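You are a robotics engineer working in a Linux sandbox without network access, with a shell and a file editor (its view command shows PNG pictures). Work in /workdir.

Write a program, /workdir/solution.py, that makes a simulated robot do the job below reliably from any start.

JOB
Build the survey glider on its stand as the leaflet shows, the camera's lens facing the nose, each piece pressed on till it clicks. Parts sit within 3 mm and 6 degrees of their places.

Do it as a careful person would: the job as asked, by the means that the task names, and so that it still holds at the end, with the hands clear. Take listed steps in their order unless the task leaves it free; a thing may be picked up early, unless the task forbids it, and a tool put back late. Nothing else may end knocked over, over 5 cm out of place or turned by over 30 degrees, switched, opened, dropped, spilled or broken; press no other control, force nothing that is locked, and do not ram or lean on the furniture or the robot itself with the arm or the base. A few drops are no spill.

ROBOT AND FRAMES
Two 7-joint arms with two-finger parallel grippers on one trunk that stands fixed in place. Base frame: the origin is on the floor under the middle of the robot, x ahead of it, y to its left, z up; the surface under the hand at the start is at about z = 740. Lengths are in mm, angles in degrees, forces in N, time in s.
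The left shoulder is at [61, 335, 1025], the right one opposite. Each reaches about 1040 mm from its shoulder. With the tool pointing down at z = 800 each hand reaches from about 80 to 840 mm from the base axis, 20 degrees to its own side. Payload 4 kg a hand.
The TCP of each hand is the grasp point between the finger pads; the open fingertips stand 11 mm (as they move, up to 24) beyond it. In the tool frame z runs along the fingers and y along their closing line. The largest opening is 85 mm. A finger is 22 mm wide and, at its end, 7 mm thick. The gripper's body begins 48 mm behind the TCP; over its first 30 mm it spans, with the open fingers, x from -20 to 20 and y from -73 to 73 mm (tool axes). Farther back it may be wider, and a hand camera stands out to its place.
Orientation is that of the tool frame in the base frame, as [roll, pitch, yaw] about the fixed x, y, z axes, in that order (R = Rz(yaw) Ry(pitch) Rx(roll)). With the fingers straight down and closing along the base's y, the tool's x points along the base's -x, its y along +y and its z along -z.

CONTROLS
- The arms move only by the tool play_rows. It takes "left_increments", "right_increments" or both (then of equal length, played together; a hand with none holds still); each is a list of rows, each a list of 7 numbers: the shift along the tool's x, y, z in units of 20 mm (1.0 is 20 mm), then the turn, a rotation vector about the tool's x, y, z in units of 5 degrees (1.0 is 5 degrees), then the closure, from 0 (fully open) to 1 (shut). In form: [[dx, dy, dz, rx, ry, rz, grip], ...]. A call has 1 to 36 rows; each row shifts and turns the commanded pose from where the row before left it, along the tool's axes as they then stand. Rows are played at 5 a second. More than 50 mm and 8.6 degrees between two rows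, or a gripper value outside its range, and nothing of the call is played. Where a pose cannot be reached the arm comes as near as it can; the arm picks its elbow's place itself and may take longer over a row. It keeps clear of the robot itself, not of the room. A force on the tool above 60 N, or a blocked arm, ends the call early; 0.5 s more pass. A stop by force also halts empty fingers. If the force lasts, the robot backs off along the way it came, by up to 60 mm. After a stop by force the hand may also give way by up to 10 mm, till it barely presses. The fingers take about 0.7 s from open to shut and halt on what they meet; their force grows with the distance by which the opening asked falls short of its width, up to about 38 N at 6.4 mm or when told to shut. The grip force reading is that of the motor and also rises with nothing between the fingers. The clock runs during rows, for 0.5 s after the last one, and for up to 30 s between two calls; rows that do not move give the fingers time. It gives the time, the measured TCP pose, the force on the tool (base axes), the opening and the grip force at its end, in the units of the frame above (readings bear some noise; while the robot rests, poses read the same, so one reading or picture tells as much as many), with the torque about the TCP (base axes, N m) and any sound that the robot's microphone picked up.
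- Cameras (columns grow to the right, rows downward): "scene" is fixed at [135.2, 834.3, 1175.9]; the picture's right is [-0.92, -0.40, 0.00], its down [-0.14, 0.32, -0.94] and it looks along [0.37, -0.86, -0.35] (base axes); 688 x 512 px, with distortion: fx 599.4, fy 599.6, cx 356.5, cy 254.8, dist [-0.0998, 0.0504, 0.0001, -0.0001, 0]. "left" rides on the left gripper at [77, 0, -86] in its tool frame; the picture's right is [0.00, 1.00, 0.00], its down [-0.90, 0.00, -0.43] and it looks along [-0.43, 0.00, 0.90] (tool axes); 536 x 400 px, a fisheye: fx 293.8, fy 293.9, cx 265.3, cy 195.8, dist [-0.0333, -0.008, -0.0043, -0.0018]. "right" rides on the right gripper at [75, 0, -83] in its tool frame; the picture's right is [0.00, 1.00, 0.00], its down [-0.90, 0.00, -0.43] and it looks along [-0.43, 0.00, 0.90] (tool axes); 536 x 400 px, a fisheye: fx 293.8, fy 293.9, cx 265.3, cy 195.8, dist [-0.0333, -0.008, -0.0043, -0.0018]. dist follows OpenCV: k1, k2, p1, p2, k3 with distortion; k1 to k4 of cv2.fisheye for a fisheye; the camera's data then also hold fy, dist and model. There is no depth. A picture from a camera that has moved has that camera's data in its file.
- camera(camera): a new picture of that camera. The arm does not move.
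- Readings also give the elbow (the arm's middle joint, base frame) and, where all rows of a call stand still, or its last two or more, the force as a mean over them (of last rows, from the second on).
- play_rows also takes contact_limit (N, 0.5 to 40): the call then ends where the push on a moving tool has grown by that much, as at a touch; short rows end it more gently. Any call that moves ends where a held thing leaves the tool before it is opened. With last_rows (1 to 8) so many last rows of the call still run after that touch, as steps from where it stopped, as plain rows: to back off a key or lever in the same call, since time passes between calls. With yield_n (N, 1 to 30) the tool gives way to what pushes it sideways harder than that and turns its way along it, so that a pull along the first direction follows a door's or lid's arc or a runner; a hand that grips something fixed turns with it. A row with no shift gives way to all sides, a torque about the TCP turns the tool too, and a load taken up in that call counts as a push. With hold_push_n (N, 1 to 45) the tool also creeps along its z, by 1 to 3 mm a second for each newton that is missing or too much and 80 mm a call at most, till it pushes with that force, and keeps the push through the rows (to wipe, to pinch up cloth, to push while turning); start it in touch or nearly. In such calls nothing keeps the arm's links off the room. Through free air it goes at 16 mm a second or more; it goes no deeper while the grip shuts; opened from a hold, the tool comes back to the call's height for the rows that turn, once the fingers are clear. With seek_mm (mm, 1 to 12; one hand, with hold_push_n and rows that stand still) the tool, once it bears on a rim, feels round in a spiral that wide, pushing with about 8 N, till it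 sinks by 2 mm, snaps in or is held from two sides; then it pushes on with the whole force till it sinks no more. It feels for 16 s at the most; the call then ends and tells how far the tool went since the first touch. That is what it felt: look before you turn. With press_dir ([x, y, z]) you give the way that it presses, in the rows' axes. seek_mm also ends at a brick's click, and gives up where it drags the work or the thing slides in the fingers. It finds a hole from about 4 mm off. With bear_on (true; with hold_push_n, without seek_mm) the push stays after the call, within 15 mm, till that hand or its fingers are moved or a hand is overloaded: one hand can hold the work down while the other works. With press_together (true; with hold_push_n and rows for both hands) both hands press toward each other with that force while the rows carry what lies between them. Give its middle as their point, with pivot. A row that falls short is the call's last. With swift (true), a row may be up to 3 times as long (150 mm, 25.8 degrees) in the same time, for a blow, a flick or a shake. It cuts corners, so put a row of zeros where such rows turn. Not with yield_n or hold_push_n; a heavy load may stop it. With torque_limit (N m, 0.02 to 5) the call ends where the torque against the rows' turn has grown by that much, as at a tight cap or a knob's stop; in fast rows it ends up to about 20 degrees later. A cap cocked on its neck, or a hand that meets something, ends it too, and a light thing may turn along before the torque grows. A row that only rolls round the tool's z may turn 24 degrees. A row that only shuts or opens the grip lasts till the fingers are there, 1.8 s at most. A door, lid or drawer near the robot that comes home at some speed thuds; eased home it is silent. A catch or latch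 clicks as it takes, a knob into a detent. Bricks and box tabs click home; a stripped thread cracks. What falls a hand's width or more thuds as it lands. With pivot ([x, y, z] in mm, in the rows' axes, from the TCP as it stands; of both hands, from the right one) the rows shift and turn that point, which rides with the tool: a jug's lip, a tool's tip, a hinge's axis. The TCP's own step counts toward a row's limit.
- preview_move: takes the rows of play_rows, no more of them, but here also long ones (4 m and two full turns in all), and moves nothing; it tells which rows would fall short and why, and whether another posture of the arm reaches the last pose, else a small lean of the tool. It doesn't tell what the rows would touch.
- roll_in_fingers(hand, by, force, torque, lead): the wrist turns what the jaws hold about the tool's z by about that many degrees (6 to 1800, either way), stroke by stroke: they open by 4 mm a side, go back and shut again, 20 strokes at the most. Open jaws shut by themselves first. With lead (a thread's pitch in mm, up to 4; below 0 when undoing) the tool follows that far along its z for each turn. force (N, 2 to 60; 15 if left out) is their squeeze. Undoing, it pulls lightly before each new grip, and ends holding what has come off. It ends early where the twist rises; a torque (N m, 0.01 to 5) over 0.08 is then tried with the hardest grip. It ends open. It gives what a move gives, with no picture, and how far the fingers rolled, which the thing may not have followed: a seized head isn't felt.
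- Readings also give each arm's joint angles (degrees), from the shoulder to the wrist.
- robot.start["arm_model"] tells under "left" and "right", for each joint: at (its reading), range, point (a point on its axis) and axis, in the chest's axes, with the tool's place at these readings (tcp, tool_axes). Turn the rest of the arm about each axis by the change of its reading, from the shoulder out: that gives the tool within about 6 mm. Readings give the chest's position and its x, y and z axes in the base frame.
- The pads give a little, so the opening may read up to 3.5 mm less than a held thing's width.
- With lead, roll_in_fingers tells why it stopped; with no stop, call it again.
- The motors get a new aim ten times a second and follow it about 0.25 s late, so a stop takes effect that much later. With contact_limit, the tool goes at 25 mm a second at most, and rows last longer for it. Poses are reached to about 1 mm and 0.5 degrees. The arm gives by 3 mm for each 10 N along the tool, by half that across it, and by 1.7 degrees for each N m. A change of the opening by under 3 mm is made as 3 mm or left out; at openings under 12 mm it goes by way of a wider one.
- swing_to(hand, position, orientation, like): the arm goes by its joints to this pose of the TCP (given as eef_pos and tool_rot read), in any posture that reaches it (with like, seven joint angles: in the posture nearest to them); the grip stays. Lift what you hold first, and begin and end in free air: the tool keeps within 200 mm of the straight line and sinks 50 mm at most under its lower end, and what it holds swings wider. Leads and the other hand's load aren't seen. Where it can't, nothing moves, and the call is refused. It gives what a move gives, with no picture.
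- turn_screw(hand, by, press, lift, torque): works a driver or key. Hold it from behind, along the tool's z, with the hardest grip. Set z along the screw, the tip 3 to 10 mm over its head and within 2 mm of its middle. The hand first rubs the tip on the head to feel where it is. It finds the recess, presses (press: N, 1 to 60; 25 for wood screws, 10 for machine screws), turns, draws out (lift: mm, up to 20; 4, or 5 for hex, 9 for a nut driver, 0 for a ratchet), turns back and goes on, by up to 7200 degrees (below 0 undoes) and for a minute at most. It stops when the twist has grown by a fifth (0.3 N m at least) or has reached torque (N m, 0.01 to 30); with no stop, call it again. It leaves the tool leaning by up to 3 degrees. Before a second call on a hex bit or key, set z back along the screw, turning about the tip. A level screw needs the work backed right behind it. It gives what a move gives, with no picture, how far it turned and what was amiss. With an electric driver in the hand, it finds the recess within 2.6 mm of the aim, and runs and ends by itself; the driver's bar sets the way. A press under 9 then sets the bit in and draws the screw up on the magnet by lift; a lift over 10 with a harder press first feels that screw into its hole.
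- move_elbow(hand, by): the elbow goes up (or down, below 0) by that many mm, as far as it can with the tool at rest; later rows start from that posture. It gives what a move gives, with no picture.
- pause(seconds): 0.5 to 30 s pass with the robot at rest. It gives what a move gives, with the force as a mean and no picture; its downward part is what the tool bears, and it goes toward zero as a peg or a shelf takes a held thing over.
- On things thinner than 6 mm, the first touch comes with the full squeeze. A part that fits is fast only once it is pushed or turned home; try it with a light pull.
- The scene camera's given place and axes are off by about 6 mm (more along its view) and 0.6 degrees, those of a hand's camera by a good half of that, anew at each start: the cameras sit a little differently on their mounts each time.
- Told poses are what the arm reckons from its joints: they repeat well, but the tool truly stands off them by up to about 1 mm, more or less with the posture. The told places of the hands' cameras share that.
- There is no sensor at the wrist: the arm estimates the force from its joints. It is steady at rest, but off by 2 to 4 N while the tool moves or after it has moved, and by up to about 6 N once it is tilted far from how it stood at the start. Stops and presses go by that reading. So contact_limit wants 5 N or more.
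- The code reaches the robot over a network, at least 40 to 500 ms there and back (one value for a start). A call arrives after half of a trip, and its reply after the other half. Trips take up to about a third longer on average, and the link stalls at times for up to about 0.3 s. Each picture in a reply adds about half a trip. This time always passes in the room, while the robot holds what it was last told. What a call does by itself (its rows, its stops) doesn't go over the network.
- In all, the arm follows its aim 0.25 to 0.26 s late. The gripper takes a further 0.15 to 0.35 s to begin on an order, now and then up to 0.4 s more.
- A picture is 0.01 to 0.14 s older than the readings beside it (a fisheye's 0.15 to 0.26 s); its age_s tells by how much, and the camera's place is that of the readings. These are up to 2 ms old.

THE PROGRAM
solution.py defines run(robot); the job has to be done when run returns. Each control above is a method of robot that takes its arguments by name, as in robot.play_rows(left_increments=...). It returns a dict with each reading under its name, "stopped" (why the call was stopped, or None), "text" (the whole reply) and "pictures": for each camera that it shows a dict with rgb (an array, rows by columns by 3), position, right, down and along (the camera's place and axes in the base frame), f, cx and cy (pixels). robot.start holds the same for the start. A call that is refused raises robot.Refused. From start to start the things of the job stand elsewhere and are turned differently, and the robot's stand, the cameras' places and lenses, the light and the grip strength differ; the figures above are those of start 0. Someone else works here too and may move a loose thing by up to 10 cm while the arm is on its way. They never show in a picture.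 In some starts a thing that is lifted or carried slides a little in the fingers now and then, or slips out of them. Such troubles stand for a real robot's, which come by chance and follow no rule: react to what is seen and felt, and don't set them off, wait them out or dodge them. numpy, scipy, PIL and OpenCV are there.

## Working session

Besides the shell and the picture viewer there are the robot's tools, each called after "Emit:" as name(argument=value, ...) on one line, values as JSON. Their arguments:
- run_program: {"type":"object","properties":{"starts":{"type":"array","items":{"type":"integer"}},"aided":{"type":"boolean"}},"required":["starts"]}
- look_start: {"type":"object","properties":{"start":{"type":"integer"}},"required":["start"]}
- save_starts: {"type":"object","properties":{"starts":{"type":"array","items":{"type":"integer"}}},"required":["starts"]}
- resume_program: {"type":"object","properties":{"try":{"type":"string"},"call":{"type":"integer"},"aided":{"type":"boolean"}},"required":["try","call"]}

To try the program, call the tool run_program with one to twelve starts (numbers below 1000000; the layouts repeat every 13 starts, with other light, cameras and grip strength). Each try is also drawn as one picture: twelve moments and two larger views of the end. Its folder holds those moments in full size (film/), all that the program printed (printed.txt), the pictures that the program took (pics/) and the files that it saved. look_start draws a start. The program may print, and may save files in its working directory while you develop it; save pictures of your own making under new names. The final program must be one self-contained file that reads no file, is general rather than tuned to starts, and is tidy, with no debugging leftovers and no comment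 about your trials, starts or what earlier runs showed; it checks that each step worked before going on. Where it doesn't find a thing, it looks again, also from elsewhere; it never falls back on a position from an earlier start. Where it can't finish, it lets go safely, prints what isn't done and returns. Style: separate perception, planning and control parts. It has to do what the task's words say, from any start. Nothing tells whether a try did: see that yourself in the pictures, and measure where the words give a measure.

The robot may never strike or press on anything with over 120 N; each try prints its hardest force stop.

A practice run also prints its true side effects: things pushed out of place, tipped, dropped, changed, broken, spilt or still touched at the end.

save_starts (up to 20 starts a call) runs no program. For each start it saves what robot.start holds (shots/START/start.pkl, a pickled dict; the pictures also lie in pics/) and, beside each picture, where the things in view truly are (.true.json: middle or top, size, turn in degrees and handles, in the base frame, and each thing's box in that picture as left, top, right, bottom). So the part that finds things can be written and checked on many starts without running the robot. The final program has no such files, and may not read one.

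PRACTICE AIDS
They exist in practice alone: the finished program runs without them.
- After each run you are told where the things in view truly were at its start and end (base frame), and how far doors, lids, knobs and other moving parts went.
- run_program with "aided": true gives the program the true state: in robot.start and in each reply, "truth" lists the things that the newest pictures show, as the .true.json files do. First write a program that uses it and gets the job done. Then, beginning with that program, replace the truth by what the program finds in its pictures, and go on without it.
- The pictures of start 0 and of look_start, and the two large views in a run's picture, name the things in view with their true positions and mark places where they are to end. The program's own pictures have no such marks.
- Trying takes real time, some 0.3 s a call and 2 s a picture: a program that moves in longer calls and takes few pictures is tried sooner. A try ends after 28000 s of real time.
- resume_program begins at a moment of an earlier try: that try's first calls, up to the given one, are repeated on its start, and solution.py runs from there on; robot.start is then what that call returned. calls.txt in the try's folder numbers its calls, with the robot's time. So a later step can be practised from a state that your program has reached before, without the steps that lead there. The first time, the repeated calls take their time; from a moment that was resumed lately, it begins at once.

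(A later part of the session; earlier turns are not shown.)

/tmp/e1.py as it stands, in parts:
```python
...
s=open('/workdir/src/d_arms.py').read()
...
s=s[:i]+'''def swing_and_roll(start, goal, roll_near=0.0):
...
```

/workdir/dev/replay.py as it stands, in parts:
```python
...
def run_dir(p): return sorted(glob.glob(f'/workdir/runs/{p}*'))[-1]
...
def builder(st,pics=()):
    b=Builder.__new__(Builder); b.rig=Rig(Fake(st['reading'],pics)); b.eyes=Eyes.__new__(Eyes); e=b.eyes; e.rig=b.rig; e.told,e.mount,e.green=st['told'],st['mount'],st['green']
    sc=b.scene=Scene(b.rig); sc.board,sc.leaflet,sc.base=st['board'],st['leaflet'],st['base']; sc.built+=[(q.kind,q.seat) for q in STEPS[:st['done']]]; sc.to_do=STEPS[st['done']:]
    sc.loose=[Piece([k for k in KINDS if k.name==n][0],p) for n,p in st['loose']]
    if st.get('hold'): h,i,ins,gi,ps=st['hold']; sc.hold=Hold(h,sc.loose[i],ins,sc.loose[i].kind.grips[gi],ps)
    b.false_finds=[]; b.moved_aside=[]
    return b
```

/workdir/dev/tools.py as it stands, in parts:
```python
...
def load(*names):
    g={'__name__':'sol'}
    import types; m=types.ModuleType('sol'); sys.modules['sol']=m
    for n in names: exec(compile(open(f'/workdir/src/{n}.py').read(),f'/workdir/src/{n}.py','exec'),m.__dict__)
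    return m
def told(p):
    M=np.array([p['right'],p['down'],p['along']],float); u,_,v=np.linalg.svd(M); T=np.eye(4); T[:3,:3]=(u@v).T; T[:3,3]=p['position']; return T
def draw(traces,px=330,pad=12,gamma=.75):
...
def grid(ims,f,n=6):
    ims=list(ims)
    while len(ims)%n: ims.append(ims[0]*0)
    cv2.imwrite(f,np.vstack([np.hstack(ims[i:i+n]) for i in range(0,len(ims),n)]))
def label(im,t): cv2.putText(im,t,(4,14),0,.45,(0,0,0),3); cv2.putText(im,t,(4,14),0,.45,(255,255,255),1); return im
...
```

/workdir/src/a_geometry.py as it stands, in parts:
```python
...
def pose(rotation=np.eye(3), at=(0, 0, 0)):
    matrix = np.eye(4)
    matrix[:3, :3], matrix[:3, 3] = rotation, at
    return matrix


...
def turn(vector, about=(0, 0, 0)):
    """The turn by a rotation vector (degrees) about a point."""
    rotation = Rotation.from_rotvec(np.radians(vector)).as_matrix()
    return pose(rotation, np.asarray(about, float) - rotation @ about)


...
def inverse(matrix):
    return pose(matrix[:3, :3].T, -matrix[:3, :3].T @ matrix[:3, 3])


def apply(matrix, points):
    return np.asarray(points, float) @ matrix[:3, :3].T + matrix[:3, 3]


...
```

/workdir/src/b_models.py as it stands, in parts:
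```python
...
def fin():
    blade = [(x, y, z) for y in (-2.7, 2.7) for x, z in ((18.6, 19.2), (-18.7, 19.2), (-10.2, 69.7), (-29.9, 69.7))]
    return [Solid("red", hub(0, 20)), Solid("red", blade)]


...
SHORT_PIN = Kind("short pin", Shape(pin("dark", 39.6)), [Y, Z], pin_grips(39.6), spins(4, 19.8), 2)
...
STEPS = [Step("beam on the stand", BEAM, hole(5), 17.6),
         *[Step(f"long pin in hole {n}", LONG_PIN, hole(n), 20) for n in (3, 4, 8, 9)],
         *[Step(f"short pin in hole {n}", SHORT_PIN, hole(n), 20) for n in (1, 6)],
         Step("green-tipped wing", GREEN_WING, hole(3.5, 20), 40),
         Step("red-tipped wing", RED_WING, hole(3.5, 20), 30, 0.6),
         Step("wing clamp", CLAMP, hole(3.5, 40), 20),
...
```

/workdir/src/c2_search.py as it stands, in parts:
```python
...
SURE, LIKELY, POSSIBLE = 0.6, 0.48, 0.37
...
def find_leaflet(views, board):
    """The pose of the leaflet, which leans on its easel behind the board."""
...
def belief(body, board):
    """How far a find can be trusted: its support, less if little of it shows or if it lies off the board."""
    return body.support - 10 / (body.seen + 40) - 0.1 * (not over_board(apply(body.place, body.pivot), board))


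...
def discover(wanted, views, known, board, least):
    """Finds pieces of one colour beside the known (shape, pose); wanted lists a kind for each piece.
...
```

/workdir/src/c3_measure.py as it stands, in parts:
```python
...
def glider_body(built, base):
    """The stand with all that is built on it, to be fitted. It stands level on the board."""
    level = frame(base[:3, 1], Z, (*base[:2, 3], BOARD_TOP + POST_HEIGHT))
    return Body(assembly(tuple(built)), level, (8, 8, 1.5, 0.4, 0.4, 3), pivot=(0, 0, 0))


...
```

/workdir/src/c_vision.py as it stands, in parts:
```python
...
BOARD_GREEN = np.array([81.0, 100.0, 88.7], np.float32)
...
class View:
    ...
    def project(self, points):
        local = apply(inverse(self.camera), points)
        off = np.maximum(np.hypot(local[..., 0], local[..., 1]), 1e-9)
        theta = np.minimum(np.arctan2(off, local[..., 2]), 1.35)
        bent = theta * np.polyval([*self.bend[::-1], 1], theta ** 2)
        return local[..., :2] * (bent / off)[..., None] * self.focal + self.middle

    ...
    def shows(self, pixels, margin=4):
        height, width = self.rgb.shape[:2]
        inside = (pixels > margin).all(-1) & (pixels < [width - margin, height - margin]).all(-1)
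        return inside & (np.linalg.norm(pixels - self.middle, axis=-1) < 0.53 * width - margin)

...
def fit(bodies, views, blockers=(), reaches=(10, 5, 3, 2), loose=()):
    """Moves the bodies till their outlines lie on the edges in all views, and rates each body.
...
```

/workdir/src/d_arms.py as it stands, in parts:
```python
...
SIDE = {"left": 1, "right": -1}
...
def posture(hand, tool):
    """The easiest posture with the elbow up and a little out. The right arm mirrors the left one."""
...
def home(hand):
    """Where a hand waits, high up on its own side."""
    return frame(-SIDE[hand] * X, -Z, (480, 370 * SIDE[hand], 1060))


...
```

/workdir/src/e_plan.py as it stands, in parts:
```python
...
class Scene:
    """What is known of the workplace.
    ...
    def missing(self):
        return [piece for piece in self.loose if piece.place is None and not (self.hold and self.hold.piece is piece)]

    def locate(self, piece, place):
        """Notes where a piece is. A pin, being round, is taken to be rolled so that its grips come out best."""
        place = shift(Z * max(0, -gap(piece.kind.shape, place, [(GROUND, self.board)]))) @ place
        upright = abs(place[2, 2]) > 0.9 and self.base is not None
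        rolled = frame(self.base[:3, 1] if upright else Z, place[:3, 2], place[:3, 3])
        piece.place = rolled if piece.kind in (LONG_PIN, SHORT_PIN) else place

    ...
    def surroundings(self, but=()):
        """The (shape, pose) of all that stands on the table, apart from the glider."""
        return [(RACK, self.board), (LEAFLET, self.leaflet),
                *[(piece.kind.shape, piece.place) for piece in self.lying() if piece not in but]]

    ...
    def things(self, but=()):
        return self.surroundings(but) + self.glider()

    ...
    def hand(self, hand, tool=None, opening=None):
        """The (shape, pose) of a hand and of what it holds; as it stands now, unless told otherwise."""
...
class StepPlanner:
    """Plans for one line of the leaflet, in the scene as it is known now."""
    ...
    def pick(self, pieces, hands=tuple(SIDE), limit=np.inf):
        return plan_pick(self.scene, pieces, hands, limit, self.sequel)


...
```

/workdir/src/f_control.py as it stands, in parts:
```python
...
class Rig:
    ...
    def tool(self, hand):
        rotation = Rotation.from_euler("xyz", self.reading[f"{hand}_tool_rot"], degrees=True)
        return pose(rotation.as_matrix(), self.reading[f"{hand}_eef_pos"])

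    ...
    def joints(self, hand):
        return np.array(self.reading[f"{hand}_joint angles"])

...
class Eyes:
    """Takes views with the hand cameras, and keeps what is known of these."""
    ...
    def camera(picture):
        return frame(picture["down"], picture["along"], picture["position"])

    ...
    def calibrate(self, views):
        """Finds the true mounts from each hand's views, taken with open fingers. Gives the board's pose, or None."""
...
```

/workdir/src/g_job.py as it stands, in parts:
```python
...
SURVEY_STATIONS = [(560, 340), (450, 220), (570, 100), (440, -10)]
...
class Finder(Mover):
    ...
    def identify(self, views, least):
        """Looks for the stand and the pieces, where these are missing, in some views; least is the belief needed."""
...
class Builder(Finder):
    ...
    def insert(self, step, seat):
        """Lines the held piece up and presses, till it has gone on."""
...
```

Emit:
run_program(starts=[61,54,55,56,57,58])

```text
start 61: the program ran to its end; ended at 1105 s after 574 calls; force stops 0; side effects: none; picture: runs/030_start61/film.png
truly, at the start (base frame, mm): glider stand middle [458.0, -10.0, 783.0], turned -90.0 degrees; fuselage beam middle [440.0, 82.0, 759.0], turned -90.0 degrees; long jumbo pin middle [331.0, 51.0, 756.0], turned 64.0 degrees; long jumbo pin middle [409.0, -238.0, 756.0], turned -54.0 degrees; long jumbo pin middle [361.0, -354.0, 756.0], turned -159.0 degrees; long jumbo pin middle [422.0, -278.0, 756.0], turned 7.0 degrees; short jumbo pin middle [443.0, -373.0, 756.0], turned -13.0 degrees; short jumbo pin middle [308.0, -382.0, 756.0], turned -60.0 degrees; green-tipped wing middle [581.0, 319.0, 762.0], turned -137.0 degrees; red-tipped wing middle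 [552.0, -293.0, 762.0], turned -93.0 degrees; wing clamp middle [424.0, 239.0, 759.0], turned -174.0 degrees; tailplane middle [478.0, -209.0, 759.0], turned -93.0 degrees; tail fin middle [390.0, 332.0, 756.0], turned 173.0 degrees; canopy middle [334.0, 266.0, 760.0], turned -72.0 degrees; camera pod middle [355.0, 183.0, 764.0], turned 26.0 degrees; teal t-shirt middle [643.0, -510.0, 772.0], its own corners (two of the hem, then the upper outer ends) [[564.0, -515.0, 741.0], [636.0, -506.0, 741.0], [693.0, -609.0, 741.0], [588.0, -434.0, 741.0]], the middle of its top edge [727.0, -533.0, 745.0], 21% lying open
truly, at the end (base frame, mm): glider stand middle [458.0, -9.0, 783.0], turned -90.0 degrees; fuselage beam middle [448.0, -9.0, 809.0], turned -90.0 degrees; long jumbo pin middle [418.0, -9.0, 828.0], turned 79.0 degrees; long jumbo pin middle [518.0, -9.0, 829.0], turned -78.0 degrees; long jumbo pin middle [438.0, -9.0, 828.0], turned 79.0 degrees; long jumbo pin middle [538.0, -9.0, 829.0], turned -101.0 degrees; green-tipped wing middle [429.0, 81.0, 832.0], turned -90.0 degrees; red-tipped wing middle [428.0, -100.0, 832.0], turned -91.0 degrees; wing clamp middle [428.0, -9.0, 848.0], turned -89.0 degrees; tailplane middle [531.0, -9.0, 828.0], turned -90.0 degrees; tail fin middle [534.0, -9.0, 873.0], turned -89.0 degrees; canopy middle [378.0, -10.0, 833.0], turned 90.0 degrees; camera pod middle [474.0, -9.0, 834.0], turned -90.0 degrees; teal t-shirt middle [643.0, -510.0, 772.0], its own corners (two of the hem, then the upper outer ends) [[564.0, -515.0, 741.0], [636.0, -506.0, 741.0], [693.0, -609.0, 741.0], [588.0, -434.0, 741.0]], the middle of its top edge [727.0, -533.0, 745.0], 21% lying open; duster middle [631.0, 514.0, 758.0], its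 own corners [[725.0, 566.0, 745.0], [722.0, 479.0, 750.0], [539.0, 508.0, 741.0], [592.0, 600.0, 741.0]], 25% lying open
beam on the stand: done
long pin in hole 3: done
long pin in hole 4: done
long pin in hole 8: done
long pin in hole 9: done
short pin in hole 1: done
short pin in hole 6: done
green-tipped wing: done
red-tipped wing: done
wing clamp: done
tailplane: done
fin: done
canopy: done
camera pod: done
The glider is built.

start 54: the program ran to its end; ended at 1107 s after 614 calls; force stops 0; side effects: none; picture: runs/030_start54/film.png
truly, at the start (base frame, mm): glider stand middle [658.0, -10.0, 783.0], turned -90.0 degrees; fuselage beam middle [679.0, 64.0, 759.0], turned 89.0 degrees; long jumbo pin middle [528.0, 143.0, 756.0], turned -63.0 degrees; long jumbo pin middle [612.0, -193.0, 756.0], turned 60.0 degrees; long jumbo pin middle [522.0, -362.0, 756.0], turned 11.0 degrees; long jumbo pin middle [649.0, -368.0, 756.0], turned -60.0 degrees; short jumbo pin middle [639.0, -311.0, 756.0], turned -76.0 degrees; short jumbo pin middle [585.0, -298.0, 756.0], turned 65.0 degrees; green-tipped wing middle [743.0, 246.0, 762.0], turned -88.0 degrees; red-tipped wing middle [748.0, -210.0, 762.0], turned -92.0 degrees; wing clamp middle [571.0, 228.0, 759.0], turned -114.0 degrees; tailplane middle [670.0, -215.0, 759.0], turned -87.0 degrees; tail fin middle [579.0, 303.0, 756.0], turned 167.0 degrees; canopy middle [611.0, 163.0, 760.0], turned -51.0 degrees; camera pod middle [660.0, 251.0, 764.0], turned 54.0 degrees; glider board middle [650.0, -10.0, 750.0], turned -90.0 degrees
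truly, at the end (base frame, mm): glider stand middle [658.0, -10.0, 783.0], turned -90.0 degrees; fuselage beam middle [669.0, -10.0, 809.0], turned 90.0 degrees; long jumbo pin middle [598.0, -10.0, 828.0], turned -101.0 degrees; long jumbo pin middle [578.0, -10.0, 828.0], turned -79.0 degrees; long jumbo pin middle [678.0, -10.0, 829.0], turned -78.0 degrees; long jumbo pin middle [698.0, -10.0, 829.0], turned -77.0 degrees; green-tipped wing middle [689.0, -101.0, 832.0], turned 91.0 degrees; red-tipped wing middle [687.0, 81.0, 832.0], turned 90.0 degrees; wing clamp middle [688.0, -10.0, 848.0], turned -90.0 degrees; tailplane middle [586.0, -10.0, 828.0], turned 90.0 degrees; tail fin middle [583.0, -10.0, 873.0], turned 88.0 degrees; canopy middle [738.0, -10.0, 833.0], turned 89.0 degrees; camera pod middle [642.0, -10.0, 834.0], turned 91.0 degrees
beam on the stand: done
long pin in hole 3: done
long pin in hole 4: done
long pin in hole 8: done
long pin in hole 9: done
short pin in hole 1: done
short pin in hole 6: done
green-tipped wing: done
red-tipped wing: done
wing clamp: done
tailplane: done
fin: done
canopy: done
camera pod: done
The glider is built.

start 55: the program ran to its end; ended at 935 s after 583 calls; force stops 0; side effects: none; picture: runs/030_start55/film.png
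truly, at the start (base frame, mm): glider stand middle [458.0, -10.0, 783.0], turned -90.0 degrees; fuselage beam middle [440.0, 82.0, 759.0], turned -90.0 degrees; long jumbo pin middle [316.0, -91.0, 756.0], turned 24.0 degrees; long jumbo pin middle [393.0, -379.0, 756.0], turned 62.0 degrees; long jumbo pin middle [445.0, -184.0, 756.0], turned 75.0 degrees; long jumbo pin middle [378.0, -316.0, 756.0], turned -68.0 degrees; short jumbo pin middle [369.0, -169.0, 756.0], turned -37.0 degrees; short jumbo pin middle [490.0, -200.0, 756.0], turned -29.0 degrees; green-tipped wing middle [543.0, 246.0, 762.0], turned -88.0 degrees; red-tipped wing middle [548.0, -210.0, 762.0], turned -92.0 degrees; wing clamp middle [372.0, 347.0, 759.0], turned -160.0 degrees; tailplane middle [453.0, -299.0, 759.0], turned 105.0 degrees; tail fin middle [446.0, 315.0, 756.0], turned -113.0 degrees; canopy middle [370.0, 226.0, 760.0], turned 16.0 degrees; camera pod middle [476.0, 181.0, 764.0], turned 137.0 degrees; glider leaflet middle [728.0, 61.0, 873.0], turned -94.0 degrees
truly, at the end (base frame, mm): glider stand middle [458.0, -10.0, 783.0], turned -90.0 degrees; fuselage beam middle [448.0, -10.0, 809.0], turned -90.0 degrees; long jumbo pin middle [538.0, -10.0, 828.0], turned -168.0 degrees; long jumbo pin middle [438.0, -10.0, 829.0], turned -99.0 degrees; long jumbo pin middle [518.0, -10.0, 828.0], turned -168.0 degrees; long jumbo pin middle [418.0, -10.0, 829.0], turned -88.0 degrees; green-tipped wing middle [430.0, 81.0, 832.0], turned -90.0 degrees; red-tipped wing middle [429.0, -101.0, 832.0], turned -90.0 degrees; wing clamp middle [428.0, -10.0, 848.0], turned 87.0 degrees; tailplane middle [531.0, -10.0, 828.0], turned -91.0 degrees; tail fin middle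 [534.0, -10.0, 873.0], turned -90.0 degrees; canopy middle [378.0, -10.0, 833.0], turned 90.0 degrees; camera pod middle [474.0, -10.0, 834.0], turned -91.0 degrees; teal t-shirt middle [643.0, -510.0, 772.0], its own corners (two of the hem, then the upper outer ends) [[564.0, -515.0, 741.0], [636.0, -506.0, 741.0], [693.0, -609.0, 741.0], [588.0, -434.0, 741.0]], the middle of its top edge [727.0, -533.0, 745.0], 21% lying open; duster middle [631.0, 514.0, 758.0], its own corners [[725.0, 566.0, 745.0], [722.0, 479.0, 750.0], [539.0, 508.0, 741.0], [592.0, 600.0, 741.0]], 25% lying open
beam on the stand: done
long pin in hole 3: done
long pin in hole 4: done
long pin in hole 8: done
long pin in hole 9: done
short pin in hole 1: done
short pin in hole 6: done
green-tipped wing: done
red-tipped wing: done
wing clamp: done
tailplane: done
fin: done
canopy: done
camera pod: done
The glider is built.

start 56: the program ran to its end; ended at 821 s after 527 calls; force stops 0; side effects: none; picture: runs/030_start56/film.png
truly, at the start (base frame, mm): glider stand middle [508.0, 40.0, 783.0], turned -90.0 degrees; fuselage beam middle [490.0, 132.0, 759.0], turned -90.0 degrees; long jumbo pin middle [342.0, -170.0, 753.0], turned -144.0 degrees; long jumbo pin middle [451.0, -210.0, 756.0], turned -42.0 degrees; long jumbo pin middle [428.0, -299.0, 756.0], turned -28.0 degrees; long jumbo pin middle [415.0, -208.0, 756.0], turned -8.0 degrees; short jumbo pin middle [358.0, -240.0, 756.0], turned -16.0 degrees; short jumbo pin middle [447.0, -135.0, 756.0], turned 2.0 degrees; green-tipped wing middle [593.0, 296.0, 762.0], turned -88.0 degrees; red-tipped wing middle [598.0, -160.0, 762.0], turned -92.0 degrees; wing clamp middle [424.0, 311.0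, 759.0], turned -89.0 degrees; tailplane middle [507.0, -295.0, 759.0], turned 86.0 degrees; tail fin middle [467.0, 273.0, 756.0], turned 174.0 degrees; canopy middle [494.0, 393.0, 760.0], turned 113.0 degrees; camera pod middle [416.0, 367.0, 764.0], turned 51.0 degrees; glider board middle [500.0, 40.0, 750.0], turned -90.0 degrees
truly, at the end (base frame, mm): glider stand middle [508.0, 40.0, 783.0], turned -90.0 degrees; fuselage beam middle [498.0, 40.0, 809.0], turned -90.0 degrees; long jumbo pin middle [568.0, 40.0, 828.0], turned 166.0 degrees; long jumbo pin middle [468.0, 40.0, 828.0], turned 168.0 degrees; long jumbo pin middle [488.0, 40.0, 828.0], turned -102.0 degrees; long jumbo pin middle [588.0, 40.0, 828.0], turned 10.0 degrees; short jumbo pin middle [428.0, 40.0, 818.0], turned -80.0 degrees; short jumbo pin middle [429.0, 17.0, 779.0], turned 91.0 degrees; green-tipped wing middle [593.0, 296.0, 762.0], turned -88.0 degrees; red-tipped wing middle [598.0, -160.0, 762.0], turned -92.0 degrees; wing clamp middle [424.0, 311.0, 759.0], turned -89.0 degrees; tailplane middle [507.0, -295.0, 759.0], turned 86.0 degrees; tail fin middle [467.0, 273.0, 756.0], turned 174.0 degrees; canopy middle [494.0, 393.0, 760.0], turned 113.0 degrees; camera pod middle [416.0, 367.0, 764.0], turned 51.0 degrees; teal t-shirt middle [693.0, -460.0, 772.0], its own corners (two of the hem, then the upper outer ends) [[614.0, -465.0, 741.0], [686.0, -456.0, 741.0], [743.0, -559.0, 741.0], [638.0, -384.0, 741.0]], the middle of its top edge [777.0, -483.0, 745.0], 21% lying open
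beam on the stand: done
long pin in hole 3: done
long pin in hole 4: done
long pin in hole 8: done
long pin in hole 9: the piece has slipped out of the fingers
long pin in hole 9: the long pin doesn't sit in the fingers as it should
long pin in hole 9: done
short pin in hole 1: the piece has slipped out of the fingers
short pin in hole 1: done
short pin in hole 6: the fingers can't get at the short pin
short pin in hole 6: the fingers can't get at the short pin
short pin in hole 6: the fingers can't get at the short pin
short pin in hole 6: the fingers can't get at the short pin
short pin in hole 6: the fingers can't get at the short pin
short pin in hole 6: the fingers can't get at the short pin
short pin in hole 6: the fingers can't get at the short pin
short pin in hole 6: the fingers can't get at the short pin
short pin in hole 6: the fingers can't get at the short pin
short pin in hole 6: the fingers can't get at the short pin
Stopping: short pin in hole 6: too many tries.
Not done: short pin in hole 6, green-tipped wing, red-tipped wing, wing clamp, tailplane, fin, canopy, camera pod.

start 57: the program ran to its end; ended at 1120 s after 581 calls; force stops 0; side effects: none; picture: runs/030_start57/film.png
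truly, at the start (base frame, mm): glider stand middle [458.0, -60.0, 783.0], turned -90.0 degrees; fuselage beam middle [437.0, 64.0, 759.0], turned -90.0 degrees; long jumbo pin middle [266.0, -235.0, 747.0], turned -4.0 degrees; long jumbo pin middle [352.0, -436.0, 756.0], turned 62.0 degrees; long jumbo pin middle [460.0, -229.0, 756.0], turned -30.0 degrees; long jumbo pin middle [338.0, -360.0, 779.0], turned -90.0 degrees; short jumbo pin middle [384.0, -222.0, 756.0], turned -18.0 degrees; short jumbo pin middle [335.0, -395.0, 756.0], turned -70.0 degrees; green-tipped wing middle [539.0, 194.0, 762.0], turned 80.0 degrees; red-tipped wing middle [548.0, -260.0, 762.0], turned -92.0 degrees; wing clamp middle [449.0, 109.0, 759.0], turned 83.0 degrees; tailplane middle [427.0, -341.0, 759.0], turned -128.0 degrees; tail fin middle [435.0, 323.0, 752.0], turned 100.0 degrees; canopy middle [428.0, 257.0, 760.0], turned 8.0 degrees; camera pod middle [461.0, 171.0, 764.0], turned 90.0 degrees; glider leaflet middle [728.0, -65.0, 873.0], turned -93.0 degrees
truly, at the end (base frame, mm): glider stand middle [458.0, -60.0, 783.0], turned -90.0 degrees; fuselage beam middle [448.0, -60.0, 809.0], turned -90.0 degrees; long jumbo pin middle [538.0, -60.0, 828.0], turned 11.0 degrees; long jumbo pin middle [518.0, -60.0, 828.0], turned -169.0 degrees; long jumbo pin middle [438.0, -60.0, 828.0], turned 102.0 degrees; long jumbo pin middle [418.0, -60.0, 829.0], turned -179.0 degrees; green-tipped wing middle [430.0, 31.0, 832.0], turned -90.0 degrees; red-tipped wing middle [427.0, -151.0, 832.0], turned -91.0 degrees; wing clamp middle [428.0, -60.0, 848.0], turned -94.0 degrees; tailplane middle [530.0, -60.0, 828.0], turned -91.0 degrees; tail fin middle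 [533.0, -60.0, 873.0], turned -92.0 degrees; canopy middle [378.0, -60.0, 833.0], turned -91.0 degrees; camera pod middle [474.0, -60.0, 834.0], turned -91.0 degrees; duster middle [631.0, 464.0, 758.0], its own corners [[725.0, 516.0, 745.0], [722.0, 429.0, 750.0], [539.0, 458.0, 741.0], [592.0, 550.0, 741.0]], 25% lying open; teal t-shirt middle [643.0, -560.0, 772.0], its own corners (two of the hem, then the upper outer ends) [[564.0, -565.0, 741.0], [636.0, -556.0, 741.0], [693.0, -659.0, 741.0], [588.0, -484.0, 741.0]], the middle of its top edge [727.0, -583.0, 745.0], 21% lying open; glider board middle [450.0, -60.0, 750.0], turned -90.0 degrees
beam on the stand: done
long pin in hole 3: done
long pin in hole 4: done
long pin in hole 8: done
long pin in hole 9: done
short pin in hole 1: done
short pin in hole 6: done
green-tipped wing: done
red-tipped wing: done
wing clamp: done
tailplane: done
fin: done
canopy: done
camera pod: done
The glider is built.

start 58: the program ran to its end; ended at 1372 s after 722 calls; force stops 0; side effects: none; picture: runs/030_start58/film.png
truly, at the start (base frame, mm): glider stand middle [394.0, 86.0, 783.0], turned -95.0 degrees; fuselage beam middle [388.0, 215.0, 759.0], turned 91.0 degrees; long jumbo pin middle [262.0, 167.0, 756.0], turned -77.0 degrees; long jumbo pin middle [272.0, -312.0, 747.0], turned -82.0 degrees; long jumbo pin middle [345.0, -178.0, 756.0], turned -20.0 degrees; long jumbo pin middle [430.0, -241.0, 756.0], turned 136.0 degrees; short jumbo pin middle [339.0, -274.0, 757.0], turned 19.0 degrees; short jumbo pin middle [342.0, -126.0, 757.0], turned -36.0 degrees; green-tipped wing middle [485.0, 353.0, 762.0], turned -89.0 degrees; red-tipped wing middle [484.0, -103.0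, 762.0], turned -93.0 degrees; wing clamp middle [282.0, 387.0, 759.0], turned -137.0 degrees; tailplane middle [406.0, -106.0, 759.0], turned -88.0 degrees; tail fin middle [357.0, 476.0, 755.0], turned 85.0 degrees; canopy middle [365.0, 385.0, 760.0], turned -59.0 degrees; camera pod middle [320.0, 300.0, 764.0], turned -118.0 degrees; glider leaflet middle [685.0, 56.0, 873.0], turned -84.0 degrees
truly, at the end (base frame, mm): glider stand middle [394.0, 84.0, 783.0], turned -94.0 degrees; fuselage beam middle [404.0, 83.0, 809.0], turned 86.0 degrees; long jumbo pin middle [413.0, 83.0, 829.0], turned 78.0 degrees; long jumbo pin middle [433.0, 81.0, 829.0], turned -82.0 degrees; green-tipped wing middle [417.0, -9.0, 832.0], turned 86.0 degrees; red-tipped wing middle [428.0, 172.0, 832.0], turned 87.0 degrees; wing clamp middle [424.0, 82.0, 848.0], turned 83.0 degrees; tailplane middle [321.0, 89.0, 828.0], turned 85.0 degrees; tail fin middle [318.0, 89.0, 873.0], turned 86.0 degrees; canopy middle [473.0, 78.0, 833.0], turned -92.0 degrees; camera pod middle [378.0, 85.0, 834.0], turned 86.0 degrees; teal t-shirt middle [593.0, -410.0, 772.0], its own corners (two of the hem, then the upper outer ends) [[514.0, -415.0, 741.0], [586.0, -406.0, 741.0], [643.0, -509.0, 741.0], [538.0, -334.0, 741.0]], the middle of its top edge [677.0, -433.0, 745.0], 21% lying open; duster middle [581.0, 614.0, 758.0], its own corners [[674.0, 666.0, 745.0], [672.0, 579.0, 750.0], [489.0, 608.0, 741.0], [542.0, 700.0, 741.0]], 25% lying open; glider board middle [388.0, 99.0, 750.0], turned -91.0 degrees; glider leaflet middle [685.0, 56.0, 873.0], turned -84.0 degrees
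beam on the stand: done
long pin in hole 3: done
long pin in hole 4: done
long pin in hole 8: done
long pin in hole 9: done
short pin in hole 1: done
short pin in hole 6: done
green-tipped wing: the tailplane is no longer where it was seen
green-tipped wing: the green-tipped wing does not click
green-tipped wing: the piece has slipped out of the fingers
green-tipped wing: done
red-tipped wing: done
wing clamp: done
tailplane: done
fin: done
canopy: done
camera pod: done
The glider is built.
```

View /workdir/runs/030_start56/film.png

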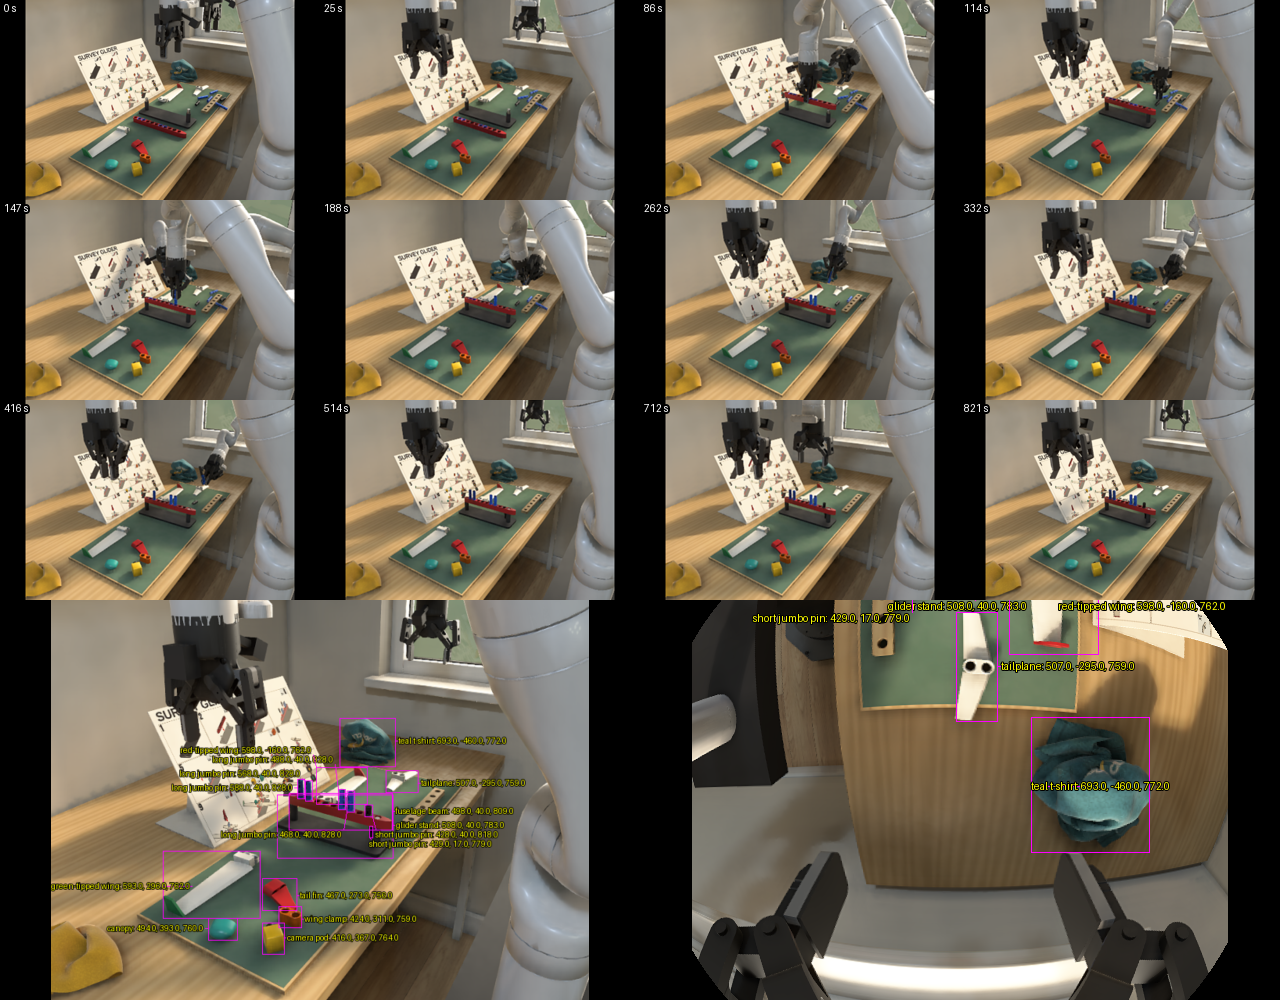

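```bash
cd /workdir; ls runs/030_start56 runs/030_start56/film; ls runs/030_start56/pics | tail -30; tail -100 runs/030_start56/calls.txt | cut -c1-160 | head -60; cat dev/tools.py | head -60; cat dev/put1.py
```

```text
runs/030_start56:
calls.txt
film
film.png
pics
printed.txt
solution.py

runs/030_start56/film:
00_0s.png
01_25s.png
02_86s.png
03_114s.png
04_147s.png
05_188s.png
06_262s.png
07_332s.png
08_416s.png
09_514s.png
10_712s.png
11_821s.png
517_right.json
517_right.png
520_right.json
520_right.png
525_right.json
525_right.png
529_right.json
529_right.png
532_right.json
532_right.png
535_right.json
535_right.png
540_right.json
540_right.png
545_left.json
545_left.png
550_right.json
550_right.png
556_right.json
556_right.png
559_right.json
559_right.png
562_right.json
562_right.png
565_right.json
565_right.png
570_right.json
570_right.png
573_right.json
573_right.png
428 673.9 s camera
429 675.7 s preview_move
430 679.9 s play_rows
431 680.1 s preview_move
432 682.3 s play_rows
433 682.4 s camera
434 682.6 s preview_move
435 684.4 s play_rows
436 684.5 s camera
437 686.5 s preview_move
438 689.3 s play_rows
439 689.4 s preview_move
440 691.6 s play_rows
441 691.8 s camera
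442 691.9 s preview_move
443 693.8 s play_rows
444 693.9 s camera
445 695.3 s preview_move
446 697.7 s play_rows
447 697.9 s camera
448 700.3 s preview_move
449 702.1 s play_rows
450 702.3 s camera
451 712.5 s preview_move
452 715.9 s play_rows
453 716.0 s preview_move
454 720.0 s play_rows
455 720.1 s camera
456 720.6 s preview_move
457 722.0 s play_rows
458 722.1 s camera
459 724.0 s preview_move
460 728.2 s play_rows
461 728.4 s preview_move
462 730.6 s play_rows
463 730.7 s camera
464 730.9 s preview_move
465 732.7 s play_rows
466 732.9 s camera
467 734.6 s preview_move
468 737.4 s play_rows
469 737.5 s preview_move
470 739.7 s play_rows
471 739.8 s camera
472 740.0 s preview_move
473 741.9 s play_rows
474 742.0 s camera
475 743.7 s preview_move
476 745.5 s play_rows
477 745.6 s preview_move
478 747.8 s play_rows
479 748.0 s camera
480 748.1 s preview_move
481 750.0 s play_rows
482 750.1 s camera
483 751.5 s preview_move
484 753.9 s play_rows
485 754.0 s camera
486 756.4 s preview_move
487 758.2 s play_rows
import sys,pickle,json,os,time
sys.path[:0]=['/workdir/src','/workdir/dev']
import numpy as np, cv2
def load(*names):
    g={'__name__':'sol'}
    import types; m=types.ModuleType('sol'); sys.modules['sol']=m
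    for n in names: exec(compile(open(f'/workdir/src/{n}.py').read(),f'/workdir/src/{n}.py','exec'),m.__dict__)
    return m
def told(p):
    M=np.array([p['right'],p['down'],p['along']],float); u,_,v=np.linalg.svd(M); T=np.eye(4); T[:3,:3]=(u@v).T; T[:3,3]=p['position']; return T
def draw(traces,px=330,pad=12,gamma=.75):
    traces=[t for t in traces if len(t.points)]
    if not traces: return np.zeros((px,px,3),np.uint8)
    v=traces[0].view; U=np.vstack([t.pixels() for t in traces]); c=(U.min(0)+U.max(0))/2; half=(U.max(0)-U.min(0)).max()/2+pad; s=px/2/half
    M=np.array([[s,0,px/2-s*c[0]],[0,s,px/2-s*c[1]]])
    im=cv2.warpAffine(v.rgb,M,(px,px),flags=cv2.INTER_CUBIC); im=(255*np.clip(im/260,0,1)**gamma).astype(np.uint8)[:,:,::-1].copy()
    for t in traces:
        for u,e,w in zip(t.pixels(),t.edges,t.trust):
            q=u*s+M[:,2]; cv2.circle(im,(int(q[0]*8),int(q[1]*8)),7,(255,0,255),-1,cv2.LINE_AA,3)
            if w>.2: q=e*s+M[:,2]; cv2.circle(im,(int(q[0]*8),int(q[1]*8)),5,(0,255,255),-1,cv2.LINE_AA,3)
    return im
def grid(ims,f,n=6):
    ims=list(ims)
    while len(ims)%n: ims.append(ims[0]*0)
    cv2.imwrite(f,np.vstack([np.hstack(ims[i:i+n]) for i in range(0,len(ims),n)]))
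def label(im,t): cv2.putText(im,t,(4,14),0,.45,(0,0,0),3); cv2.putText(im,t,(4,14),0,.45,(255,255,255),1); return im
from scipy.spatial.transform import Rotation as _R
def toolpose(r,h):
    T=np.eye(4); T[:3,:3]=_R.from_euler('xyz',r[h+'_tool_rot'],degrees=True).as_matrix(); T[:3,3]=r[h+'_eef_pos']; return T
NAMES={'glider stand':'stand','fuselage beam':'beam','long jumbo pin':'long pin','short jumbo pin':'short pin','tail fin':'fin'}
def truth(start):
    s=start if os.path.exists(f'shots/{start}') else start%13; th={}
    for c in ['scene','left','right']:
        for t in json.load(open(f'shots/{s}/pics/000_{c}.true.json'))['things']:
            if 'centre' in t: th[(t['name'],tuple(t['centre']))]={**t,'name':NAMES.get(t['name'],t['name'])}
    return list(th.values())
def make_views(S,A,cal=True):
    out=[]
    for h in('left','right'):
        B=[s for s in A if s['cam']==h]
        if not B: continue
        for s in B: s['green']=S.board_colour(s['pic']['rgb'])
        g=np.median([s['green'] for s in B if s['green'] is not None],0)
        C=[S.inverse(toolpose(s['read'],h))@told(s['pic']) for s in B]; mount=np.median(C,0); u,_,v=np.linalg.svd(mount[:3,:3]); mount[:3,:3]=u@v
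        vs=[]
        for s in B:
            hands=[((S.fingers if k==h else S.gripper)(int(round(min(85,s['read'][k+'_grip_width'])))),toolpose(s['read'],k)) for k in('left','right')]
            v=S.View(s['pic'],told(s['pic'])@S.inverse(mount),mount,g if s['green'] is None else s['green'],hands); v.shot=s; vs.append(v)
        o=[v for v in vs if v.shot['read'][h+'_grip_width']>84][:8]
        if o: S.calibrate_on_pads(o)
        for v in vs: v.mount=o[0].mount if o else mount
        out+=vs
    return out
from replay import *
import sys,time
st=pickle.load(open(run_dir(sys.argv[1])+f'/{sys.argv[2]}.pkl','rb')); b=builder(st); sc=b.scene
if len(sys.argv)>3: b.rig.reading=dict(b.rig.reading)
t=time.time(); p=plan_put_down(sc,30,12) or plan_put_down(sc,15,5); print(p.cost,(inverse(sc.board)@p.place).round(1),time.time()-t); sys.exit()
kind=sc.hold.piece.kind; hold=sc.hold; things=sc.things()
rest = kind.resting(kind.way_up(-inverse(hold.inside)[:3, 2])); out=[]
for x in range(-120,121,15):
  for y in range(-345,346,15):
    for yaw in range(0,360,15):
        place=sc.board@shift((x,y,0))@turn(Z*yaw)@rest
        if over_board(apply(place, kind.shape.corners), sc.board, -2).all():
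            room=gap(kind.shape,place,things,22)
            if room>2:
                tool=place@inverse(hold.inside); out.append((round(room,1),x,y,yaw,round(strain_at(hold.hand,tool),2),round(gap(gripper(hold.grip.width + 16), tool, things),1),bool(over_board(apply(place, kind.shape.corners), sc.board, -12).all())))
out.sort(reverse=True); print(len(out)); print(*[o for o in out if o[4]<.8][:25],sep='\n')
```

```bash
cd /workdir; cat > dev/fin.py <<'EOF'
"""offline views of a run of the final build (no pickles): fin=Final('030_start56'); fin.view(n); fin.b"""
from views import *
def reading(tools,op=(85,85)):
    r={'t':0}
    for h,o in zip(SIDE,op):
        r[h+'_eef_pos']=tools[h][:3,3].tolist(); r[h+'_tool_rot']=Rotation.from_matrix(tools[h][:3,:3]).as_euler('xyz',degrees=True).tolist(); r[h+'_grip_width']=o
        p=posture(h,tools[h]); r[h+'_joint angles']=p.joints.tolist(); r[h+'_elbow']=p.elbow.tolist()
    return r
HOME={h:home(h) for h in SIDE}
class Final:
    def __init__(s,run):
        s.d=run_dir(run); s.start=int(s.d.split('start')[-1])
        fs=sorted(glob.glob(s.d+'/pics/*.json'),key=lambda f:int(os.path.basename(f).split('_')[0])); s.files=[f[:-5] for f in fs if not os.path.basename(f).startswith('000')]
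        cams=[l.split() for l in open(s.d+'/calls.txt') if 'camera' in l and l.split()[0].isdigit()]; s.calls=[int(c[0]) for c in cams]; s.times=[float(c[1]) for c in cams]
        cache=s.d+'/fin.pkl'
        if os.path.exists(cache): st=pickle.load(open(cache,'rb')); s.told=st['told']; s.b=builder(st); return
        s.told={}
        for h,i in (('left',0),('right',4)):
            x,y=SURVEY_STATIONS[0]; s.told[h]=inverse(pose(home(h)[:3,:3],(x,y*SIDE[h],1040)))@Eyes.camera(s.pic(i))
        st=dict(reading=reading(HOME),told=s.told,mount=dict(s.told),green=dict.fromkeys(SIDE,BOARD_GREEN),board=None,leaflet=None,base=None,done=0,loose=[]); s.b=b=builder(st)
        vs=[s.view(i) for i in range(8)]; sc=b.scene=Scene(b.rig); V={h:[v for v in vs if v.hand==h] for h in SIDE}
        sc.board=b.eyes.calibrate(V); sc.leaflet=find_leaflet(vs,sc.board); b.identify(vs,POSSIBLE)
        st.update(reading=reading(HOME),mount=b.eyes.mount,green=b.eyes.green,board=sc.board,leaflet=sc.leaflet,base=sc.base,loose=[(p.kind.name,p.place) for p in sc.loose]); pickle.dump(st,open(cache,'wb')); s.b=builder(st)
    def pic(s,i):
        p=json.load(open(s.files[i]+'.json')); p['rgb']=np.array(Image.open(s.files[i]+'.png').convert('RGB')); return p
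    def view(s,i,opening=85):
        p=s.pic(i); h=s.files[i].split('_')[-1]; old=s.b.rig.reading
        s.b.rig.reading=reading({**HOME,h:Eyes.camera(p)@inverse(s.told[h])},[opening if k==h else 85 for k in SIDE]); v=s.b.eyes.view(h,p); v.hand=h; v.t=s.times[i]; s.b.rig.reading=old; return v
    def between(s,t0,t1): return [s.view(i) for i,t in enumerate(s.times) if t0<=t<=t1]
    def stage(s,done,flip=False):
        sc=s.b.scene
        if flip: sc.base=sc.base@turn(Z*180)
        for q in STEPS[:done]: sc.built.append((q.kind,q.seat)); sc.to_do.remove(q); sc.loose.remove(next(p for p in sc.loose if p.kind is q.kind))
EOF
cat > /tmp/t.py <<'EOF'
import sys; sys.path.insert(0,'/workdir/dev')
from fin import *
F=Final('030_start56'); b=F.b; sc=b.scene; print(sc.base.round(2)); F.stage(6,flip=sc.base[0,0]>0)
for p in sc.loose:
    if p.kind is SHORT_PIN: p.place=None
V=F.between(712,732); print(len(V),[v.hand for v in V]); ims=[]
g=glider_body(sc.built,sc.base); fit([g],V,sc.surroundings()); sc.base=g.place; print(sc.base.round(2))
for j in range(2,len(V)+1):
    r=discover([SHORT_PIN],V[:j],sc.things(),sc.board,POSSIBLE)
    print(j,[(round(belief(q,sc.board),2),apply(q.place,k.shape.centre).round(1).tolist(),q.place[:3,2].round(2)) for k,q in r])
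for k,q in r: ims+=[draw([t],300,30) for t in q.traces]
grid(ims,'/workdir/v/a.png',4)
p=sc.missing()[0]; sc.locate(p,r[0][1].place); pickle.dump((sc.base,p.place),open('/tmp/p56.pkl','wb'))
print(StepPlanner(sc,sc.to_do[0]).pick([p]))
EOF
python3 /tmp/t.py
```

```text
[[  1.     0.     0.   508.11]
 [ -0.     1.     0.    39.23]
 [ -0.    -0.     1.   798.31]
 [  0.     0.     0.     1.  ]]
3 ['left', 'left', 'right']
[[-1.0000e+00 -3.0000e-02 -0.0000e+00  5.1292e+02]
 [ 3.0000e-02 -1.0000e+00  0.0000e+00  3.9870e+01]
 [-0.0000e+00  0.0000e+00  1.0000e+00  7.9853e+02]
 [ 0.0000e+00  0.0000e+00  0.0000e+00  1.0000e+00]]
2 [(0.53, [251.7, -139.9, 747.6], array([-0.02, -1.  ,  0.01]))]
3 []Traceback (most recent call last):
  File "/tmp/t.py", line 12, in <module>
    grid(ims,'/workdir/v/a.png',4)
    ~~~~^^^^^^^^^^^^^^^^^^^^^^^^^^
  File "/workdir/dev/tools.py", line 25, in grid
    cv2.imwrite(f,np.vstack([np.hstack(ims[i:i+n]) for i in range(0,len(ims),n)]))
                  ~~~~~~~~~^^^^^^^^^^^^^^^^^^^^^^^^^^^^^^^^^^^^^^^^^^^^^^^^^^^^^^
    return _nx.concatenate(arrs, 0, dtype=dtype, casting=casting)
           ~~~~~~~~~~~~~~~^^^^^^^^^^^^^^^^^^^^^^^^^^^^^^^^^^^^^^^
ValueError: need at least one array to concatenate
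```

View /workdir/v/a.png

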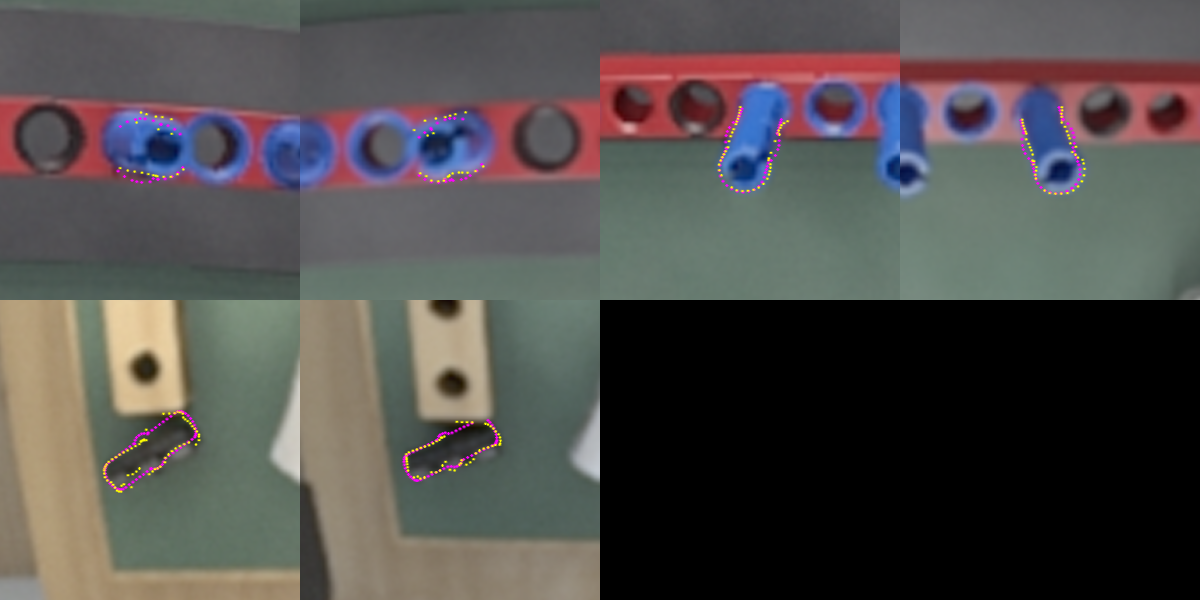

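```bash
cd /workdir; cat > /tmp/t.py <<'EOF'
import sys; sys.path.insert(0,'/workdir/dev')
from fin import *
F=Final('030_start56'); b=F.b; sc=b.scene
V=F.between(480,830)
print([(round(v.t),v.hand[0],v.tool[:3,3].round().astype(int).tolist()) for v in V])
ims=[]
for v in V:
    if v.tool[2,3]>930:
        c=v.project(np.array([429,17,779.]))
        if v.shows(c): ims.append(label(cv2.resize(cv2.getRectSubPix(np.clip(v.rgb*1.3,0,255).astype(np.uint8)[:,:,::-1].copy(),(110,110),tuple(map(float,c))),(220,220),interpolation=cv2.INTER_CUBIC),f'{v.t} {v.hand}'))
grid(ims[:24],'/workdir/v/a.png',6)
EOF
python3 /tmp/t.py
```

```text
[(483, 'l', [449, -102, 899]), (483, 'r', [449, -155, 845]), (485, 'l', [449, -106, 899]), (485, 'r', [449, -155, 845]), (493, 'l', [448, -121, 873]), (493, 'r', [449, -182, 860]), (510, 'r', [460, 80, 1007]), (517, 'l', [458, 0, 1008]), (524, 'r', [550, -31, 1008]), (532, 'l', [550, 109, 1008]), (551, 'r', [460, -150, 1007]), (564, 'r', [362, -204, 854]), (566, 'r', [351, -237, 803]), (571, 'r', [350, -238, 803]), (586, 'r', [475, -260, 855]), (588, 'r', [438, -259, 805]), (594, 'r', [439, -260, 805]), (601, 'l', [520, -150, 877]), (601, 'r', [520, -223, 858]), (609, 'l', [519, -177, 864]), (609, 'r', [520, -238, 884]), (621, 'l', [430, 38, 886]), (621, 'r', [431, -26, 919]), (623, 'l', [429, 38, 876]), (623, 'r', [431, -26, 919]), (633, 'l', [427, 39, 871]), (633, 'r', [431, -26, 919]), (650, 'r', [459, -150, 1008]), (652, 'r', [549, -31, 1008]), (655, 'r', [460, 79, 1008]), (664, 'l', [460, 0, 1007]), (672, 'l', [300, -141, 831]), (674, 'l', [331, -171, 797]), (682, 'r', [459, -151, 1007]), (684, 'r', [549, -31, 1007]), (692, 'r', [460, -150, 1007]), (694, 'r', [550, -271, 1008]), (698, 'r', [550, -31, 1007]), (702, 'r', [460, 80, 1007]), (720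, 'l', [299, -145, 834]), (722, 'l', [330, -178, 799]), (731, 'r', [459, -151, 1007]), (733, 'r', [549, -31, 1007]), (740, 'r', [460, -150, 1008]), (742, 'r', [549, -271, 1008]), (748, 'r', [460, -150, 1007]), (750, 'r', [550, -271, 1008]), (754, 'r', [550, -30, 1007]), (758, 'r', [460, 79, 1007]), (769, 'r', [460, 79, 1007]), (776, 'l', [459, 0, 1009]), (783, 'r', [460, -151, 1008]), (790, 'r', [459, -150, 1007]), (792, 'r', [550, -271, 1008]), (795, 'r', [550, -31, 1007]), (799, 'r', [459, 79, 1006]), (815, 'r', [460, -151, 1007]), (818, 'r', [550, -271, 1007])]
```

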